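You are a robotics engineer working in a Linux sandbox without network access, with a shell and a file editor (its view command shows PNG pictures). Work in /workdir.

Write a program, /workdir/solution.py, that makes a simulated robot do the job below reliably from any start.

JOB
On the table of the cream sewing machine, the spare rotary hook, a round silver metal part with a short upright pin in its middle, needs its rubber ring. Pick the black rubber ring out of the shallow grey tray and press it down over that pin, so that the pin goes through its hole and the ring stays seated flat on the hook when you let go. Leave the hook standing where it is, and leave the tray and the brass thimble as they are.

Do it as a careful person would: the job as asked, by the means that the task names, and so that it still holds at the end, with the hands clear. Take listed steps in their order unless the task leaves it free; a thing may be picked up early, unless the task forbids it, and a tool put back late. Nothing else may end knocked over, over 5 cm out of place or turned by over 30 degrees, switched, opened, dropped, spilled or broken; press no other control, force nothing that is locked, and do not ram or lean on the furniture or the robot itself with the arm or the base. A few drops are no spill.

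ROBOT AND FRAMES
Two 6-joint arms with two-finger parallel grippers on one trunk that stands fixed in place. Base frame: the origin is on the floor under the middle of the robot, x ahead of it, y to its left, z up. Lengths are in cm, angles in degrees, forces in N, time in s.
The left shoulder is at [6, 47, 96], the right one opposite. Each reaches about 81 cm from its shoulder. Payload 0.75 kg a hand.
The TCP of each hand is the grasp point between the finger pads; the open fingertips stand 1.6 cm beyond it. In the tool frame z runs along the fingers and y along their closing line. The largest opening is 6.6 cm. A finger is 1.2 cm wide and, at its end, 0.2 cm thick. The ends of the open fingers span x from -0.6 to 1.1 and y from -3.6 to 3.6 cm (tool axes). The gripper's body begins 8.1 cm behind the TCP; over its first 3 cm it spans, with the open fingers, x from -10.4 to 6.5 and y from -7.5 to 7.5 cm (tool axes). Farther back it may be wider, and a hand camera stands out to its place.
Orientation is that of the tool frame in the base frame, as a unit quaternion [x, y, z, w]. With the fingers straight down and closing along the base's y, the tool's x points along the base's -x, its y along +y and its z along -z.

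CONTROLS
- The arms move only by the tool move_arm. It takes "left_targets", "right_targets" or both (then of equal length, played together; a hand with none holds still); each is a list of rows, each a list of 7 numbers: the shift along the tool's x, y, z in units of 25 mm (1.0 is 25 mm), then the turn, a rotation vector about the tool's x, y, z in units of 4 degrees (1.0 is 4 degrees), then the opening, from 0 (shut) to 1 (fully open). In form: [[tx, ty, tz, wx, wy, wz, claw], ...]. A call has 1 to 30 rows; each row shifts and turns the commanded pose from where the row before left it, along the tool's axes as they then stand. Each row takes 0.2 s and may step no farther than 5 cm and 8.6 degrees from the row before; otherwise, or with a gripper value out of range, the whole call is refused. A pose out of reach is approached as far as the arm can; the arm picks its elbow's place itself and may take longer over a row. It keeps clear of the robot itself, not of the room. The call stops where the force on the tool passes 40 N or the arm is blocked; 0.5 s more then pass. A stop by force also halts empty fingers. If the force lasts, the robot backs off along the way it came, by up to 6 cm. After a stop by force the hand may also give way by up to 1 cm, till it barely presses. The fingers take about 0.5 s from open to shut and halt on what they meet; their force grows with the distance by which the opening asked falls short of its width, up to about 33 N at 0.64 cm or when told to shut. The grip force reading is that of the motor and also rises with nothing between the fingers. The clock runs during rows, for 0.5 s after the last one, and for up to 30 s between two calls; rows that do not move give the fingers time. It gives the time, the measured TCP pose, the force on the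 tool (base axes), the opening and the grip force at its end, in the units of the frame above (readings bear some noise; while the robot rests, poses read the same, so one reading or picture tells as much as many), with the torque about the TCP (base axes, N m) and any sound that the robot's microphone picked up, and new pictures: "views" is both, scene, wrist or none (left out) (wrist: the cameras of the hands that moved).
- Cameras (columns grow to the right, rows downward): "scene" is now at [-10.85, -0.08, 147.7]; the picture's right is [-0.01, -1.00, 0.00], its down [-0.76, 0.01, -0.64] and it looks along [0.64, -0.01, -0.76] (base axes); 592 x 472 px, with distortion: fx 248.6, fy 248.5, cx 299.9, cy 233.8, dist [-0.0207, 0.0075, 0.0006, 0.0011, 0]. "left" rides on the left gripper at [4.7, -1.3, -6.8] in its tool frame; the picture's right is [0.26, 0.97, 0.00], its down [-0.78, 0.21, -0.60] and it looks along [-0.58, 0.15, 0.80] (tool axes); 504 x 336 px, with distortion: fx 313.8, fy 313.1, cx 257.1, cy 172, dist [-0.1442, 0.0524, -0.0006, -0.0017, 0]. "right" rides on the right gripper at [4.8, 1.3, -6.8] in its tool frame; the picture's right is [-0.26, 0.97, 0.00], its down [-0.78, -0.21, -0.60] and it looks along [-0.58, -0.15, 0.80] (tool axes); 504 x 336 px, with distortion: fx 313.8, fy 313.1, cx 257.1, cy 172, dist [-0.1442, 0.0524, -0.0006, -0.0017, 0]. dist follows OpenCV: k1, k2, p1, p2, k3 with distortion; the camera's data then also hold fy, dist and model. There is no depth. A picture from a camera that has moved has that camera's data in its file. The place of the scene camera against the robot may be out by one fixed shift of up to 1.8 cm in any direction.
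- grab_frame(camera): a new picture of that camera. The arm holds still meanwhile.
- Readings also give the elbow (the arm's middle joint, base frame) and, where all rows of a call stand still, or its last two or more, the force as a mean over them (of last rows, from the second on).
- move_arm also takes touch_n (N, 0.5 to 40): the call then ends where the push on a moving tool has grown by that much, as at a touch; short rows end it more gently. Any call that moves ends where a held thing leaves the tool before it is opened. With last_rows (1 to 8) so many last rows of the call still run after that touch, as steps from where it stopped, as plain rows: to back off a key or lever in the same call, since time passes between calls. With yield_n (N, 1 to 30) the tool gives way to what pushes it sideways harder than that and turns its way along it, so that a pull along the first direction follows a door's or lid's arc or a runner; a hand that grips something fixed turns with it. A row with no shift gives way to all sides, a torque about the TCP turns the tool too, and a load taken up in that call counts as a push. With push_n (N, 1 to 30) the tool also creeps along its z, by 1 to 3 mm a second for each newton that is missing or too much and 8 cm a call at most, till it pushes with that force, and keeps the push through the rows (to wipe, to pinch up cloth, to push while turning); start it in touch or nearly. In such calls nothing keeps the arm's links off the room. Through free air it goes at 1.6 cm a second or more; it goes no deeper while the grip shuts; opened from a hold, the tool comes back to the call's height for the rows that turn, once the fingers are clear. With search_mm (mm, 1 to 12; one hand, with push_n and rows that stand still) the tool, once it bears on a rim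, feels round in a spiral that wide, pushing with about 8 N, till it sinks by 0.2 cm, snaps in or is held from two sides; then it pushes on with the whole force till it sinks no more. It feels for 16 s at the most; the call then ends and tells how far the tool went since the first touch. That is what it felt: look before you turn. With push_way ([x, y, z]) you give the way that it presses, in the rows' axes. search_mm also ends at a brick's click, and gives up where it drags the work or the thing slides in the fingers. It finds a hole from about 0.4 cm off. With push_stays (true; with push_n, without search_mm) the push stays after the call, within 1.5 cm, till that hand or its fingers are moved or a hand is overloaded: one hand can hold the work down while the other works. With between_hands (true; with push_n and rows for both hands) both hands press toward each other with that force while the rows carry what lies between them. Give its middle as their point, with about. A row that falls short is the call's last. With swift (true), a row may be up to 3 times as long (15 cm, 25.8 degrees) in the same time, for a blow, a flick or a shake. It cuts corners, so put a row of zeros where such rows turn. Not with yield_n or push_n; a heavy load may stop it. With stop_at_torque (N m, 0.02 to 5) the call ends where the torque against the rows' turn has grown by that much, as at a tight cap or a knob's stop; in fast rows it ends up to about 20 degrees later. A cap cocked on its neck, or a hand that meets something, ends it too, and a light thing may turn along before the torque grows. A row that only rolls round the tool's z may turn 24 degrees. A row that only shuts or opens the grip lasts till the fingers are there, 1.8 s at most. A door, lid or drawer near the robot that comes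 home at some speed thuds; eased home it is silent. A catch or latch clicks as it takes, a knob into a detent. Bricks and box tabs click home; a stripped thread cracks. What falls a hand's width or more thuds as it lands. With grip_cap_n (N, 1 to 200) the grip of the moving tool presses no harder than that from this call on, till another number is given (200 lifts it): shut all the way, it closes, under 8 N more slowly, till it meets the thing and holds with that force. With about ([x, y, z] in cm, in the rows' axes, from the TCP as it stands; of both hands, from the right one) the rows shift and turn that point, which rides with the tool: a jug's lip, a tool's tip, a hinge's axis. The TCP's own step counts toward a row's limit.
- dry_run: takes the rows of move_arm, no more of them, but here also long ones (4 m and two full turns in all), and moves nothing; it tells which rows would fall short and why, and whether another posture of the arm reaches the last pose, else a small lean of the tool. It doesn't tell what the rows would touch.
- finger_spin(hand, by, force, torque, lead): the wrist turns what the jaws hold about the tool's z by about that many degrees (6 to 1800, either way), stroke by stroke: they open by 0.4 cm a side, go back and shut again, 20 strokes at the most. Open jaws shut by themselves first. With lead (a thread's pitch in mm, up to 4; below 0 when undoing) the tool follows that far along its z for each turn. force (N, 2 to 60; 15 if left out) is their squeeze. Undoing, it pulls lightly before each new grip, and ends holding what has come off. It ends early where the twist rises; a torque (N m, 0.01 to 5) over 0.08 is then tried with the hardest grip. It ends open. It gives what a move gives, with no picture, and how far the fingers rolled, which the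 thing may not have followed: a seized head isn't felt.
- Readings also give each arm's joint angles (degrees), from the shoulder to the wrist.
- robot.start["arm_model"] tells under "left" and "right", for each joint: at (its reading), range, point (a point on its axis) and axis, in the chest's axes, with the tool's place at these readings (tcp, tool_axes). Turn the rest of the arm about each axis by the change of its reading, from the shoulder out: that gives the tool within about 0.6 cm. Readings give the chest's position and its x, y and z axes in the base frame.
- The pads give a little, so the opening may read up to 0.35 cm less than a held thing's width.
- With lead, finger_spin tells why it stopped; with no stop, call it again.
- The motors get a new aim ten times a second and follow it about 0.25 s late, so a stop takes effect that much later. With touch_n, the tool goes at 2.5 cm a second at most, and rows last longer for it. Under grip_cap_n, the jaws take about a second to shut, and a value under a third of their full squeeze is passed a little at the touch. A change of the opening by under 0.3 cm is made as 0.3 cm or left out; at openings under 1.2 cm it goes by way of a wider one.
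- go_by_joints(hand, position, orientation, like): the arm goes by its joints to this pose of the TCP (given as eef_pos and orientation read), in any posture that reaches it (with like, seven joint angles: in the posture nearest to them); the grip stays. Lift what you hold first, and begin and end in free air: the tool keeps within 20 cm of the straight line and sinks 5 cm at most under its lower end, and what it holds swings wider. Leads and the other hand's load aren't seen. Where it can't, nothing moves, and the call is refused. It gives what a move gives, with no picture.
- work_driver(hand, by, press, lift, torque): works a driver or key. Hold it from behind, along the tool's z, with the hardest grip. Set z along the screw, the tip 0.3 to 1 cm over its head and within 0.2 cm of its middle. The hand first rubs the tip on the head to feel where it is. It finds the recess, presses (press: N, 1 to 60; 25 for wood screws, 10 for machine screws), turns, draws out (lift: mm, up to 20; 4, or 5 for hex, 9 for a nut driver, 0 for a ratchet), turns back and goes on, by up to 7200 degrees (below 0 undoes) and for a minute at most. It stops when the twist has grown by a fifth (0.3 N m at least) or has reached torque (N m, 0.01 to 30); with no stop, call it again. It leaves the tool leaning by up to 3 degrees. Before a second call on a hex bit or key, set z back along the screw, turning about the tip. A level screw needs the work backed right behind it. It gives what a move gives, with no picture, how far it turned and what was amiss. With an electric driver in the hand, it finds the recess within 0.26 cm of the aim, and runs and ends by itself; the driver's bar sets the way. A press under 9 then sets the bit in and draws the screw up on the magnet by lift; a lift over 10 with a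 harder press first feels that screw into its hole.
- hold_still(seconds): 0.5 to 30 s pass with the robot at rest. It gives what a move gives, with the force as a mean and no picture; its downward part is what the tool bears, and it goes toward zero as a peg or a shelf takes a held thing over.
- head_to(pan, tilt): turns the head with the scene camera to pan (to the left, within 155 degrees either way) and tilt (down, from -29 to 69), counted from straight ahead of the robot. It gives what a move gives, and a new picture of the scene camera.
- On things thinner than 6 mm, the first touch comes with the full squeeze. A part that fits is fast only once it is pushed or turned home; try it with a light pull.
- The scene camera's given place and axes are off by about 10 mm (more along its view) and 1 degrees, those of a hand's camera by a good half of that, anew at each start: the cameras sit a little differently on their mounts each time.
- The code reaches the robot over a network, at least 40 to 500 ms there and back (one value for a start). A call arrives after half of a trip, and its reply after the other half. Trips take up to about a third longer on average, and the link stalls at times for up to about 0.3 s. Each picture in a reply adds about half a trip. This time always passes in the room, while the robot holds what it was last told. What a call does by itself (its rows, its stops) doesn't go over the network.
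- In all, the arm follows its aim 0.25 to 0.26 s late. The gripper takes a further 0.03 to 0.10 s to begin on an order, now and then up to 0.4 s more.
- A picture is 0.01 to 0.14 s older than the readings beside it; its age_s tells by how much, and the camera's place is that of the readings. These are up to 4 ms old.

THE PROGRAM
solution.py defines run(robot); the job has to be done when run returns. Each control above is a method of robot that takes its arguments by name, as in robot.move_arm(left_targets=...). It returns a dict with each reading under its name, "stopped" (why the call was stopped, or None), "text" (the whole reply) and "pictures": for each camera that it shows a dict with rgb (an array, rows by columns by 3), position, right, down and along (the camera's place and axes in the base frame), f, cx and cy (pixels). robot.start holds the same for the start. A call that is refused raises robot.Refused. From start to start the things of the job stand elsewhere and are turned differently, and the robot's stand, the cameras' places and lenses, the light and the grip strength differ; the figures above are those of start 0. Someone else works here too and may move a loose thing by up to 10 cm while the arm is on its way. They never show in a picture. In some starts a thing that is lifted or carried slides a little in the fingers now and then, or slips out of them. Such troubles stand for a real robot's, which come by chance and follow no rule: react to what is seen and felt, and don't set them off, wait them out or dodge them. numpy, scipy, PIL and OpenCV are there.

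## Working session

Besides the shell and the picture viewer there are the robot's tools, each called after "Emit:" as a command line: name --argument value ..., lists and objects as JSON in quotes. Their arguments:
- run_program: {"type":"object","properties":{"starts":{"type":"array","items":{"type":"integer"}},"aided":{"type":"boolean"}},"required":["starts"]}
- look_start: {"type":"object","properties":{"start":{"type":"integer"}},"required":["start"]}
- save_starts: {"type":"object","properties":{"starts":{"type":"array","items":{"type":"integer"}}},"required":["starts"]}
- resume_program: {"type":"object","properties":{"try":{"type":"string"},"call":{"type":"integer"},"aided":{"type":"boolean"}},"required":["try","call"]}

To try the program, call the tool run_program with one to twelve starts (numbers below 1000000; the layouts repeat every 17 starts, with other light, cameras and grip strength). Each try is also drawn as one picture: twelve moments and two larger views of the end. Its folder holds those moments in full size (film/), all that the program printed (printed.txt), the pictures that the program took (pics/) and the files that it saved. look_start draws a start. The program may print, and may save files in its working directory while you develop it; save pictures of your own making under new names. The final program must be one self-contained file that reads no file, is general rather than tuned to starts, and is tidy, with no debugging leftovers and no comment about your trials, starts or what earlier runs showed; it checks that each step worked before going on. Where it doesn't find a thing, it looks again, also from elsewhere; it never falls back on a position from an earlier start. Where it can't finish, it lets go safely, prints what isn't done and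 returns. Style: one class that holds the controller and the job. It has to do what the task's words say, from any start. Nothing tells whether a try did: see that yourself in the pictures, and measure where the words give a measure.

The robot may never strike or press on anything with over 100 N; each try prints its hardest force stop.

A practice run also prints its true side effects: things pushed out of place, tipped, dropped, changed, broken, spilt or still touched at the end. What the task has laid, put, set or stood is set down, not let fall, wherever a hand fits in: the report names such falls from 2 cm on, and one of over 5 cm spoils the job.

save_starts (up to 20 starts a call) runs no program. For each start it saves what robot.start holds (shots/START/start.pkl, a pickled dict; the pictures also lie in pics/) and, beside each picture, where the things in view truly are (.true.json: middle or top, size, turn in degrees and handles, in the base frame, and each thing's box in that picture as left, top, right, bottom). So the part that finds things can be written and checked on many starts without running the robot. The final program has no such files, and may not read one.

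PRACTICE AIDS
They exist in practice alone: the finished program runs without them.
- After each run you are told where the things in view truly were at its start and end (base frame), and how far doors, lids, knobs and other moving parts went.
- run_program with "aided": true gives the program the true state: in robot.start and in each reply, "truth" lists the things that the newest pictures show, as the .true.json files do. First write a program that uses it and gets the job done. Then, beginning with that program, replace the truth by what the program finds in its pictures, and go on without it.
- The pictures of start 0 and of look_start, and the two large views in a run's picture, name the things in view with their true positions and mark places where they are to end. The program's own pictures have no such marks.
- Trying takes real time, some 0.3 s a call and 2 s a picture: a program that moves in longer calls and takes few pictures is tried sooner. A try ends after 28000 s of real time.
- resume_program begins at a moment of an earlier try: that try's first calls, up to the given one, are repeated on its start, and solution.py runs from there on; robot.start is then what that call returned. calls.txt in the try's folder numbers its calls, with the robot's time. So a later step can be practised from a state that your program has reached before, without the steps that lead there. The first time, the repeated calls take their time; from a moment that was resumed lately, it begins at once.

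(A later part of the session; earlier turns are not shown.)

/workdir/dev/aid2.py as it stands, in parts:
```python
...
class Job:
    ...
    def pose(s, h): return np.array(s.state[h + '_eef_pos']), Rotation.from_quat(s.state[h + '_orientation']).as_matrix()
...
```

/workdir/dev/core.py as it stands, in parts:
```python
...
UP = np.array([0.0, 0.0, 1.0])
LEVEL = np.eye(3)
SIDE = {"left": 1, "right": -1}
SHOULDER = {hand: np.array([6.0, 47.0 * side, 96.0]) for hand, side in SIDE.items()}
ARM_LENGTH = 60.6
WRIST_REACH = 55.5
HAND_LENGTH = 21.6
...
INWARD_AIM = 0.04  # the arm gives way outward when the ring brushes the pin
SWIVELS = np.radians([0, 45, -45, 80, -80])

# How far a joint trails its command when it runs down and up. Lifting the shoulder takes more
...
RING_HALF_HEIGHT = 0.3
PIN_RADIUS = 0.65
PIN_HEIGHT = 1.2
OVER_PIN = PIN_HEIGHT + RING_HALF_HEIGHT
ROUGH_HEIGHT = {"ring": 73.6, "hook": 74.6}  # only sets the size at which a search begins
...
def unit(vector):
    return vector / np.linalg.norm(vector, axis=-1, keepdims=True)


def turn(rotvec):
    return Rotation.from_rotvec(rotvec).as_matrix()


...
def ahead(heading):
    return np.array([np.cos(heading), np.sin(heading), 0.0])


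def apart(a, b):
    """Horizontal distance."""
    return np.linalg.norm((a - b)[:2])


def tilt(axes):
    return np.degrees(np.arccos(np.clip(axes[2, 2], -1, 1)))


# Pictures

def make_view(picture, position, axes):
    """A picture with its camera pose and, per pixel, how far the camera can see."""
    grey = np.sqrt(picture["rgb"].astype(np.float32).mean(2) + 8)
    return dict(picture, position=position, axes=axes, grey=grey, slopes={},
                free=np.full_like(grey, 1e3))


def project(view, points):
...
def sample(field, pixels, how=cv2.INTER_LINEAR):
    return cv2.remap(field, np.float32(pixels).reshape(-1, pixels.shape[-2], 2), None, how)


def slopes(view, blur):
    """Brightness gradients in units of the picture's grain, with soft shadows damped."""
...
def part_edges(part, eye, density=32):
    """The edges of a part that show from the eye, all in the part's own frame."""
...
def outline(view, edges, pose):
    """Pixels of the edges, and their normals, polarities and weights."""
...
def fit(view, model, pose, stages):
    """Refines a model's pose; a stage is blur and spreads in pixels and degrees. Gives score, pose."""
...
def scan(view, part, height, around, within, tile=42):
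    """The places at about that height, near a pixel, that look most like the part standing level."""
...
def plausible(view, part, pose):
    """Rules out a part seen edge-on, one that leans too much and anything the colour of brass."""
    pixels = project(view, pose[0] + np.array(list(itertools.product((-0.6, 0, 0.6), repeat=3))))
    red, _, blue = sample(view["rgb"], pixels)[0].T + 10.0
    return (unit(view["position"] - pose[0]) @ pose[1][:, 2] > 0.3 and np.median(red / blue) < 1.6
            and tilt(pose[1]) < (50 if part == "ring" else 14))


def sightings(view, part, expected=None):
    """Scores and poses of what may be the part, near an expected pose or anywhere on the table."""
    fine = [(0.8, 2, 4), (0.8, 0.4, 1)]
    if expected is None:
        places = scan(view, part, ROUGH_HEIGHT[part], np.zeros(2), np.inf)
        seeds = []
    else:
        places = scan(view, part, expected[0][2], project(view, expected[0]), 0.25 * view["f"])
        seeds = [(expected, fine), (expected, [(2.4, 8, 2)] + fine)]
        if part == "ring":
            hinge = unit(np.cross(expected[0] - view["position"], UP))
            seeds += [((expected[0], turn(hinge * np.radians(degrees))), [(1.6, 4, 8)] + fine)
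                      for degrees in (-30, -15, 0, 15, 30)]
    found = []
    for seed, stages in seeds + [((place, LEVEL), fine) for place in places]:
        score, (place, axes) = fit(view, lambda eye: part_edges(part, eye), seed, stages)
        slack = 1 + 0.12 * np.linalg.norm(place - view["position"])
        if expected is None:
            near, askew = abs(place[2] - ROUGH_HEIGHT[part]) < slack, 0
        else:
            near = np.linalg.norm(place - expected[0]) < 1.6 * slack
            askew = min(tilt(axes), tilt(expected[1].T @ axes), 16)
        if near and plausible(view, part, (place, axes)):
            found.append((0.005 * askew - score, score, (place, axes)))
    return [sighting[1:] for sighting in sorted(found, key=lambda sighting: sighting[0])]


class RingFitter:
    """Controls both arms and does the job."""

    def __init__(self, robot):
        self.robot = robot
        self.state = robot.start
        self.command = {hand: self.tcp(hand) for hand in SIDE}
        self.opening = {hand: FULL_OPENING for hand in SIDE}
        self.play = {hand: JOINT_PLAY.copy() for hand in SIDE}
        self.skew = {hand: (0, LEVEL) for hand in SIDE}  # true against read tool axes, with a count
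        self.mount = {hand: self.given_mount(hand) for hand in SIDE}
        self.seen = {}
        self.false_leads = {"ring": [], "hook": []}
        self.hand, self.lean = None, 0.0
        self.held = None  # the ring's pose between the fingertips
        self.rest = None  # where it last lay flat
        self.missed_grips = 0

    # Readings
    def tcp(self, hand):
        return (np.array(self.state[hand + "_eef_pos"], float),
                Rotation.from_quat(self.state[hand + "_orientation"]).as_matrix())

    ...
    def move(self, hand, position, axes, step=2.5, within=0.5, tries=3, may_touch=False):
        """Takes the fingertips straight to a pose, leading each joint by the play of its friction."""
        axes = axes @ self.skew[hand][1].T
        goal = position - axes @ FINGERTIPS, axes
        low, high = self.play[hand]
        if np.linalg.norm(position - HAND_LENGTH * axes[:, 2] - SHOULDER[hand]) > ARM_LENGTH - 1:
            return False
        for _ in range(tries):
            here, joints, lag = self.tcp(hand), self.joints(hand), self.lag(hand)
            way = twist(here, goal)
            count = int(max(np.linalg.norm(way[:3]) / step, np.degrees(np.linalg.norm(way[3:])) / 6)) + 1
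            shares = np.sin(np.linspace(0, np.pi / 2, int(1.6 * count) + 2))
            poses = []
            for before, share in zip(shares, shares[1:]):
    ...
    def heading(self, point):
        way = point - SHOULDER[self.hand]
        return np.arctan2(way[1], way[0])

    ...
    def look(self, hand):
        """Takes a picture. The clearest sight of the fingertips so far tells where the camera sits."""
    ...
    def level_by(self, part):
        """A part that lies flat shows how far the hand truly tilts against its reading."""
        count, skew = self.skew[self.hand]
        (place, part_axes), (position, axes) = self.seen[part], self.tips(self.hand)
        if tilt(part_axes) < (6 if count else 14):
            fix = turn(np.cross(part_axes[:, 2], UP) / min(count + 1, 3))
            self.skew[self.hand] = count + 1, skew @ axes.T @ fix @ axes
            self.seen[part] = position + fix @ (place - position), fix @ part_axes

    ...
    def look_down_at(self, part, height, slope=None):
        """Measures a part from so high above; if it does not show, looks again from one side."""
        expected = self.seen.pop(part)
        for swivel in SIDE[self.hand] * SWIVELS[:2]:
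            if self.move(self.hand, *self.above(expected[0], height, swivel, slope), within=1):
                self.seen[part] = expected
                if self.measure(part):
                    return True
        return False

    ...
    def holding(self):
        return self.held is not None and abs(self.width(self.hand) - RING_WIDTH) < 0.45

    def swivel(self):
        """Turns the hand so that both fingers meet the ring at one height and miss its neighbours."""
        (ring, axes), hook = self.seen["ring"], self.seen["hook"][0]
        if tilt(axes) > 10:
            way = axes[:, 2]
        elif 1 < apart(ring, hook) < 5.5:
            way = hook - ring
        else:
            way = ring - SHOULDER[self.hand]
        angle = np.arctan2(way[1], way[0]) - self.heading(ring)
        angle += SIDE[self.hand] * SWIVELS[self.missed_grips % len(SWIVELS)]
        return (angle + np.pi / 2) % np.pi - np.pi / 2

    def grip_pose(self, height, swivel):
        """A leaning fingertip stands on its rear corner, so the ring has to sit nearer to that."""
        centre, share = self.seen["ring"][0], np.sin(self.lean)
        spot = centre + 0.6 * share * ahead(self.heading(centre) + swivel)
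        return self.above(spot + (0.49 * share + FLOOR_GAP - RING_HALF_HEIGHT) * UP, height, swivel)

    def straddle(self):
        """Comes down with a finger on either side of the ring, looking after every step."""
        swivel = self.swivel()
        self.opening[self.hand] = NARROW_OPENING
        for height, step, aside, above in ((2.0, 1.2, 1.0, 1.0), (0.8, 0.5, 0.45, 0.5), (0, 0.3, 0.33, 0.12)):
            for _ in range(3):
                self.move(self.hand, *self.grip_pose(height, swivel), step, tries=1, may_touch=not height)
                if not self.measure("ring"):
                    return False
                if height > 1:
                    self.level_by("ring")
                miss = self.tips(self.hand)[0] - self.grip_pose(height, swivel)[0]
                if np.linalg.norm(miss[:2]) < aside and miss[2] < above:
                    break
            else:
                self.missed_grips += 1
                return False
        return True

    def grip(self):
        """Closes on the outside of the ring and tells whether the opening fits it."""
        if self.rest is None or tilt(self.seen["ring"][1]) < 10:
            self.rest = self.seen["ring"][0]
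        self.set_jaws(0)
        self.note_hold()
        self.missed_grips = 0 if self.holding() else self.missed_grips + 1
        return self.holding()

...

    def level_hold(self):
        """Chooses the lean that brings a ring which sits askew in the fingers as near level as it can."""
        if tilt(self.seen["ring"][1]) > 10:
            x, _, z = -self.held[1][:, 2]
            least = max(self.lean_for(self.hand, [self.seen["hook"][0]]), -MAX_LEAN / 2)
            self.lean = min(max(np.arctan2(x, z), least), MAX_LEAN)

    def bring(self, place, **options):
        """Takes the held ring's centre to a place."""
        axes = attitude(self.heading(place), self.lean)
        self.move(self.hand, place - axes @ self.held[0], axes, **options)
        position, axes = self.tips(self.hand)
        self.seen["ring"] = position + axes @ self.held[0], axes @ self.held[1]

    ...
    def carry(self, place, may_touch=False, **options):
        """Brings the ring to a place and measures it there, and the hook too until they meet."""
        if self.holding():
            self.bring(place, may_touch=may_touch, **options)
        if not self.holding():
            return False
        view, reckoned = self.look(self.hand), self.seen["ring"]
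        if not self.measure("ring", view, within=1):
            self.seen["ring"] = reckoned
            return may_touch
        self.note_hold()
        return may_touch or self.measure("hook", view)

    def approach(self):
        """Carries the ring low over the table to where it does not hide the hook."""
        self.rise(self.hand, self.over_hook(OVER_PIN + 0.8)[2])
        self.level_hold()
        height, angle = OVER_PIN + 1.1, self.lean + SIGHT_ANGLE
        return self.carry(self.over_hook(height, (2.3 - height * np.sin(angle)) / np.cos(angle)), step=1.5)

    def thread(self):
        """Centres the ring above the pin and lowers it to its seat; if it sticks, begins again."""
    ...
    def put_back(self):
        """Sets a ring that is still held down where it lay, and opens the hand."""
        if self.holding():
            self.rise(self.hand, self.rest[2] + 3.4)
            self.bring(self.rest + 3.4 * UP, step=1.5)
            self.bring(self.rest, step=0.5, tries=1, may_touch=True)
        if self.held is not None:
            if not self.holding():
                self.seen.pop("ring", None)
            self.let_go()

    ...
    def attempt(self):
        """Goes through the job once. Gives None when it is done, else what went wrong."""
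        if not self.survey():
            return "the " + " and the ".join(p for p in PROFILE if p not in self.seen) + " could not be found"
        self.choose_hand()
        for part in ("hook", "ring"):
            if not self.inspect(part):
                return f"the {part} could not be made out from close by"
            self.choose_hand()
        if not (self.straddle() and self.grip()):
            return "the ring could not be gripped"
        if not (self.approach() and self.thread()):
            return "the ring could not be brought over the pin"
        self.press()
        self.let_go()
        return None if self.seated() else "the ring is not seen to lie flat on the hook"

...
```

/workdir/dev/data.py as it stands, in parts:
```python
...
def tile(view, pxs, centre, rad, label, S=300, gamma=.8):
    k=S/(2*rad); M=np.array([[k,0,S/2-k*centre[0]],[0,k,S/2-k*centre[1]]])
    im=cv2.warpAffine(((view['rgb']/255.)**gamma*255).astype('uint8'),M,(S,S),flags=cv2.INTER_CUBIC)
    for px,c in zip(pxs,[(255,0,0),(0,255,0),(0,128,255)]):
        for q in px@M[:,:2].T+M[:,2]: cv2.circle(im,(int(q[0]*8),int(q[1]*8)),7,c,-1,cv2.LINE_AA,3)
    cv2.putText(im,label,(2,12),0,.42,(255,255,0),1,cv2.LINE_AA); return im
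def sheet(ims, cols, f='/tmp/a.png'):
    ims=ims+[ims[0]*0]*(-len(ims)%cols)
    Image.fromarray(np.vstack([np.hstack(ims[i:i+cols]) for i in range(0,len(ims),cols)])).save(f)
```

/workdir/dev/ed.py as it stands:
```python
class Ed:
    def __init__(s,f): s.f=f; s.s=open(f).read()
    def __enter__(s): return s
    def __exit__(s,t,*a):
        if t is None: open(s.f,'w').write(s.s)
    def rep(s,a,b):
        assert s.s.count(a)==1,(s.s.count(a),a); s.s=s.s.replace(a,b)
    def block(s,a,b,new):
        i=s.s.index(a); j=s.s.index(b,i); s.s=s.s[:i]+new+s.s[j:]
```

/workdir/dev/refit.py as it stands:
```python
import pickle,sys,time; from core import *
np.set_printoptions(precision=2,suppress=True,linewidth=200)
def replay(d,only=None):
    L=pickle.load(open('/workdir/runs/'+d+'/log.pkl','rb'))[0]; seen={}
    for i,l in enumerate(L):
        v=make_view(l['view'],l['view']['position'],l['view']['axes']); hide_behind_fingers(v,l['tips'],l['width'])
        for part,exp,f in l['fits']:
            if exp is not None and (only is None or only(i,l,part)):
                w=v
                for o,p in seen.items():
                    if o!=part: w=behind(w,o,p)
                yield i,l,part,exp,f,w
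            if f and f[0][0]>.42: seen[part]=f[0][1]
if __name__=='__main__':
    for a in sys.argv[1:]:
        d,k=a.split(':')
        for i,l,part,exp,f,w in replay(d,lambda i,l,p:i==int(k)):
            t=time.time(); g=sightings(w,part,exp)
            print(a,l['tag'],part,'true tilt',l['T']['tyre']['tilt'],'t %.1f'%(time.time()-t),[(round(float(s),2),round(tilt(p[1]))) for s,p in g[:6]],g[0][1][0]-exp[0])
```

View /tmp/a.png

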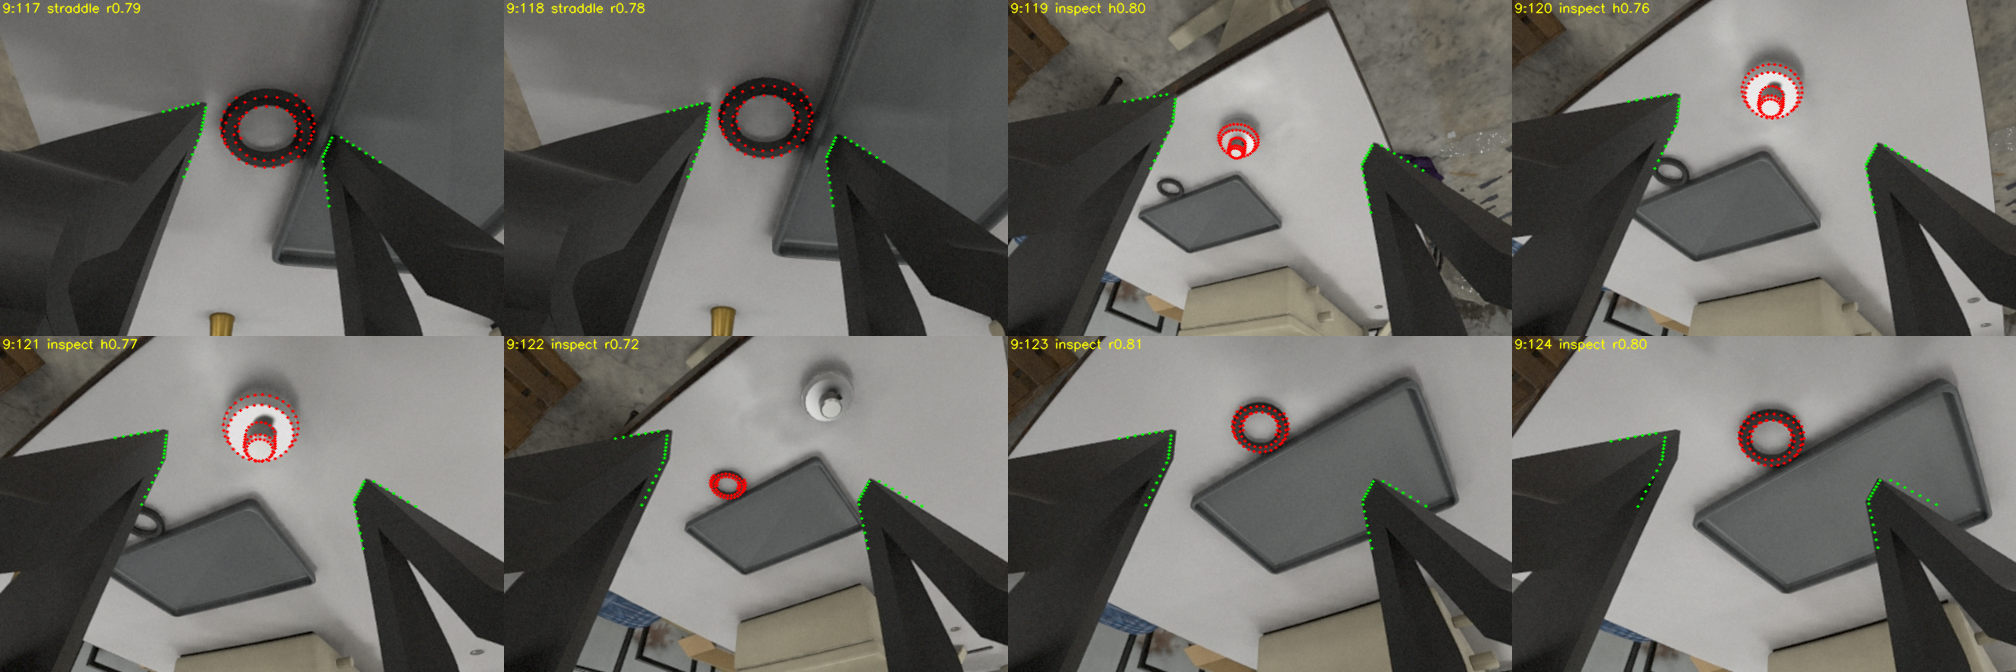

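```bash
cd /workdir/dev && cp core.py core_v019.py && python - <<'E'
import pickle,glob; from core import *
L,M=pickle.load(open('/workdir/runs/019_start9/log.pkl','rb'))
print([(i,float('%.0e'%abs(L[i]['tips'][1].T@L[i]['tips'][1]-LEVEL).max())) for i in (10,60,100,118,122,124,125)])
for f in sorted(glob.glob('/workdir/runs/01[4578]*/log.pkl')):
    L=pickle.load(open(f,'rb'))[0]; k=[l for l in L if l['tag'] in('straddle','grip')][0]
    if apart(np.array(k['T']['tyre']['centre']),np.array(L[0]['T']['tray']['centre']))>.2: print(f,'ring moved')
E
cat > e6.py <<'E'
from ed import Ed
with Ed('core.py') as e:
    e.rep('''        count, skew = self.skew[self.hand]
''','''        count = self.skew[self.hand][0]
''')
    e.rep('count + 1, skew @ axes.T @ fix @ axes','count + 1, self.tcp(self.hand)[1].T @ fix @ axes')
    e.rep('SWIVELS = np.radians([0, 45, -45, 80, -80])\n','')
    e.rep('for swivel in SIDE[self.hand] * SWIVELS[:2]:','for swivel in (0, SIDE[self.hand] * np.pi / 4):')
    e.rep('''# Pictures
''','''def stretch(hand, position, axes):
    """Distance from shoulder to wrist with the fingertips at that pose."""
    return np.linalg.norm(position - HAND_LENGTH * axes[:, 2] - SHOULDER[hand])


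# Pictures
''')
    e.rep('np.linalg.norm(position - HAND_LENGTH * axes[:, 2] - SHOULDER[hand]) > ARM_LENGTH - 1','stretch(hand, position, axes) > ARM_LENGTH - 1')
    e.rep('''class RingFitter:''','''def clutter(view, centre, heading):
    """How strongly edges show where the fingers of a hand so turned would stand beside the ring."""
    fan = np.array([radius * ahead(heading + np.radians(degrees))
                    for radius in np.linspace(2, 2.9, 10) for degrees in range(60, 121, 5)])
    slope = sample(slopes(view, 1.6), project(view, centre + np.vstack([fan, -fan])))
    return np.log(np.maximum(np.linalg.norm(slope, axis=2) / 3, 1)).mean()


class RingFitter:''')
    e.block('    def swivel(self','    def grip_pose','''    def choose_swivel(self):
        """The turn of the hand with which both fingers find room and meet the ring at one height."""
        view, (centre, ring_axes) = self.look(self.hand), self.seen["ring"]

        def drawback(swivel):
            position, axes = self.grip_pose(0, swivel)
            return (2 * clutter(view, centre, self.heading(centre) + swivel)
                    + 10 * (axes[:, 1] @ ring_axes[:, 2]) ** 2 + 0.2 * abs(swivel)
                    + max(stretch(self.hand, position, axes) - WRIST_REACH - 2, 0)
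                    + sum(0.3 for tried in self.tried_swivels if abs(np.sin(swivel - tried)) < 0.25))

        return min(np.radians(range(-90, 91, 10)), key=drawback)

''')
    e.rep('''        swivel = self.swivel()
''','''        swivel = self.choose_swivel()
        self.tried_swivels.append(swivel)
''')
    e.rep('''                self.missed_grips += 1
''','')
    e.rep('''        self.missed_grips = 0
''','''        self.tried_swivels = []
''')
    e.rep('''        if self.rest is None or tilt(self.seen["ring"][1]) < 10:''','''        if self.rest is None:''')
    e.rep('# where it last lay flat','# where it was first taken from')
    e.rep('''        self.missed_grips = 0 if self.holding() else self.missed_grips + 1
''','''        if self.holding():
            self.tried_swivels.clear()
''')
    e.block('    def level_hold','    def bring','')
    e.rep('''        self.level_hold()
        height, angle''','''        height, angle''')
    e.rep('''            self.level_hold()
''','''            if tilt(self.seen["ring"][1]) > MAX_RING_TILT:
                break
''')
    e.rep('''        if not (self.approach() and self.thread()):''','''        if tilt(self.seen["ring"][1]) > MAX_RING_TILT:
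            return "the ring sits askew in the fingers"
        if not (self.approach() and self.thread()):''')
    e.rep('PIN_RADIUS = 0.65\n','MAX_RING_TILT = 18\nPIN_RADIUS = 0.65\n')
    e.rep('''            self.bring(self.rest, step=0.5, tries=1, may_touch=True)
''','''            self.bring(self.rest + 0.3 * UP, step=0.5, tries=1, may_touch=True)
            self.seen["ring"] = self.rest, LEVEL
''')
E
python e6.py; cat > cl.py <<'E'
from refit import *; import glob
for p in sorted(glob.glob('/workdir/runs/01[789]*')):
    d=p.split('/')[-1]; L=pickle.load(open(p+'/log.pkl','rb'))[0]
    for i,l in enumerate(L[:-1]):
        if l['tag']=='inspect' and L[i+1]['tag']=='straddle':
            v=make_view(l['view'],l['view']['position'],l['view']['axes']); c,R=l['fits'][0][2][0][1]
            x=-l['tips'][1][:,0]; h=np.arctan2(x[1],x[0]); sw=np.radians(range(-90,91,10))
            k=np.array([clutter(v,c,h+s) for s in sw]); b=np.argmin(2*k+.2*abs(sw)); T=l['T']
            off=(np.array(T['tyre']['centre'])-T['tray']['centre'])[:2]
            if b!=9 or k.max()>.2: print(d,i,off,(np.array(T['tyre']['centre'])-T['hook']['centre'])[:2],T['tyre']['tilt'],'swivel',b*10-90,'heading %.0f'%np.degrees(h+sw[b]),(k[::2]*100).astype(int))
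E
python cl.py
```

```text
[(10, 1e-13), (60, 3e-09), (100, 5e-05), (118, 0.01), (122, 0.1), (124, 0.4), (125, 2.0)]
017_start11 25 [-8.3 -2.2] [ 0.1 -0.1] 0 swivel 40 heading -10 [46 63 69 63 46 25 10  9 24 46]
019_start12 31 [-5.6 -2.1] [15.9 -4.2] 33 swivel 10 heading 54 [ 4 14 18 16  5  0  0  0  0  4]
019_start12 42 [-7.8 -1.7] [13.8 -3.7] 180 swivel -10 heading 36 [ 4  0  0  0  0  4 11 13 10  4]
019_start12 60 [-21.6   2.2] [0.2 0. ] 180 swivel -40 heading 21 [13  3  0  5 18 33 44 40 27 13]
019_start12 78 [-3.6 -5.6] [18.1 -7.6] 165 swivel 50 heading 90 [ 9 11 11 17 20 17  9  0  4  9]
019_start12 89 [-3.6 -5.6] [18.1 -7.6] 165 swivel 50 heading 90 [ 7  8  9 16 20 18  9  0  3  7]
019_start12 98 [-3.6 -5.6] [18.1 -7.6] 165 swivel 50 heading 90 [ 6  6  5 12 17 16  9  0  3  6]
019_start12 113 [-3.6 -5.6] [18.1 -7.6] 165 swivel 50 heading 90 [ 8  9  8 15 19 18  9  0  4  8]
019_start12 135 [-3.6 -5.6] [18.1 -7.6] 165 swivel 50 heading 90 [ 6  6  6 13 17 16  8  0  2  6]
019_start12 144 [-3.6 -5.6] [18.1 -7.6] 165 swivel 50 heading 90 [ 5  5  4 12 17 17  9  0  2  5]
019_start3 20 [-9.8 14.1] [3.1 2.7] 0 swivel 50 heading 4 [ 3 16 21 26 21 10  6  0  0  3]
019_start3 38 [-13.   11.8] [0.1 0.1] 0 swivel -10 heading -61 [ 8  2  2  1  1  7 16 21 16  8]
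019_start4 31 [-11.7   9.2] [0.1 0.1] 0 swivel -20 heading -66 [ 8  2  2  3  7 17 26 29 18  8]
019_start4 42 [-3.1  1. ] [ 8.7 -8.2] 0 swivel 40 heading -6 [14 15 11 18 20 16  6  3 11 14]
019_start4 53 [-3.1  1. ] [ 9.1 -8.6] 0 swivel 40 heading -5 [16 18 14 21 20 15  5  4 12 16]
019_start4 71 [-12.    9.5] [-0.1  0.1] 0 swivel -20 heading -66 [ 5  1  1  1  5 14 24 25 16  5]
019_start4 89 [-4.3 -2. ] [  7.6 -11.5] 24 swivel -20 heading -68 [ 6  0  0  0  3 11 14 16  6  6]
019_start4 100 [-4.3 -2. ] [  7.6 -11.5] 24 swivel -20 heading -69 [ 5  0  0  0  4 12 14 14  5  5]
019_start9 19 [-3.5  0.9] [  6.1 -10.4] 14 swivel -40 heading -88 [14 13  5  7 13 12  9  4 11 14]
019_start9 89 [-5.9  2. ] [ 3.2 -9.2] 27 swivel -10 heading -59 [11  1  0  0  1  7 10 20 14 11]
019_start9 100 [-6.   2.2] [ 3.5 -9.3] 25 swivel -20 heading -69 [15  4  0  0  3  8 11 22 19 15]
019_start9 113 [-6.5 -0.3] [  2.6 -11. ] 0 swivel 40 heading -11 [22 23 16 14 17 15 10  8 14 22]
019_start9 124 [-6.5 -0.3] [  2.5 -11. ] 0 swivel 50 heading -3 [21 25 20 16 19 18 12  6 13 21]
```

```bash
cd /workdir/dev && cat > e7.py <<'E'
from ed import Ed
with Ed('core.py') as e:
    e.block('def sightings(','def clutter','''def seeds(view, part, expected, leaning):
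    """Poses from which to begin a fit, each with the coarse stages that it needs."""
    if expected is None:
        return [((place, LEVEL), []) for place in scan(view, part, ROUGH_HEIGHT[part], np.zeros(2), np.inf)]
    places = scan(view, part, expected[0][2], project(view, expected[0]), 0.25 * view["f"])
    poses = [(expected, []), (expected, [(2.4, 8, 2)])] + [((place, LEVEL), []) for place in places]
    if part == "ring":
        hinge = unit(np.cross(expected[0] - view["position"], UP))
        poses += [((expected[0], turn(hinge * np.radians(degrees))), [(1.6, 4, 8)])
                  for degrees in (-30, -15, 0, 15, 30)]
    if leaning:
        poses += [((place, turn(ahead(bearing) * np.radians(38))), [(2.4, 12, 8), (1.6, 4, 6)])
                  for place in [expected[0]] + places[:3] for bearing in np.radians(range(0, 360, 45))]
    return poses


def sightings(view, part, expected=None, leaning=False):
    """Scores and poses of what may be the part, near an expected pose or anywhere, likeliest first."""
    found = []
    for seed, stages in seeds(view, part, expected, leaning):
        score, (place, axes) = fit(view, lambda eye: part_edges(part, eye), seed,
                                   stages + [(0.8, 2, 4), (0.8, 0.4, 1)])
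        slack = 1 + 0.12 * np.linalg.norm(place - view["position"])
        if expected is None:
            near, askew = abs(place[2] - ROUGH_HEIGHT[part]) < slack, 0
        else:
            near = np.linalg.norm(place - expected[0]) < 1.6 * slack
            askew = min(tilt(axes), tilt(expected[1].T @ axes), 16)
        if near and plausible(view, part, (place, axes)):
            found.append((0.005 * askew - score, score, (place, axes)))
    return [sighting[1:] for sighting in sorted(found, key=lambda sighting: sighting[0])]


''')
    e.rep('(50 if part == "ring" else 14)','(62 if part == "ring" else 14)')
E
python e7.py; cat > steep.py <<'E'
from refit import *; from data import tile, sheet
ims=[]
for d in ('019_start10','019_start3','019_start4','019_start12'):
    n=0
    for i,l,part,exp,f,w in replay(d,lambda i,l,p:p=='ring' and 10<l['T']['tyre']['tilt']<170):
        if (f and f[0][0]>.6) or abs(l['tips'][1].T@l['tips'][1]-LEVEL).max()>.01: continue
        n+=1
        if n>6: break
        t=time.time(); g=sightings(w,part,exp,True)
        lab=f"{d[9:]}:{i} {l['tag']} T{l['T']['tyre']['tilt']} old {f[0][0] if f else 0:.2f} new {g[0][0] if g else 0:.2f} {tilt(g[0][1][1]) if g else 0:.0f}"
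        p=g[0][1] if g else exp; px=outline(w,part_edges(part,(w['position']-p[0])@p[1],20),p)[0]
        ims.append(tile(w,[px],px.mean(0),np.ptp(px,axis=0).max()*1.3,lab,gamma=.7))
print(time.time()-t); sheet(ims,6)
E
python steep.py
```

```text
2.0333333015441895
```

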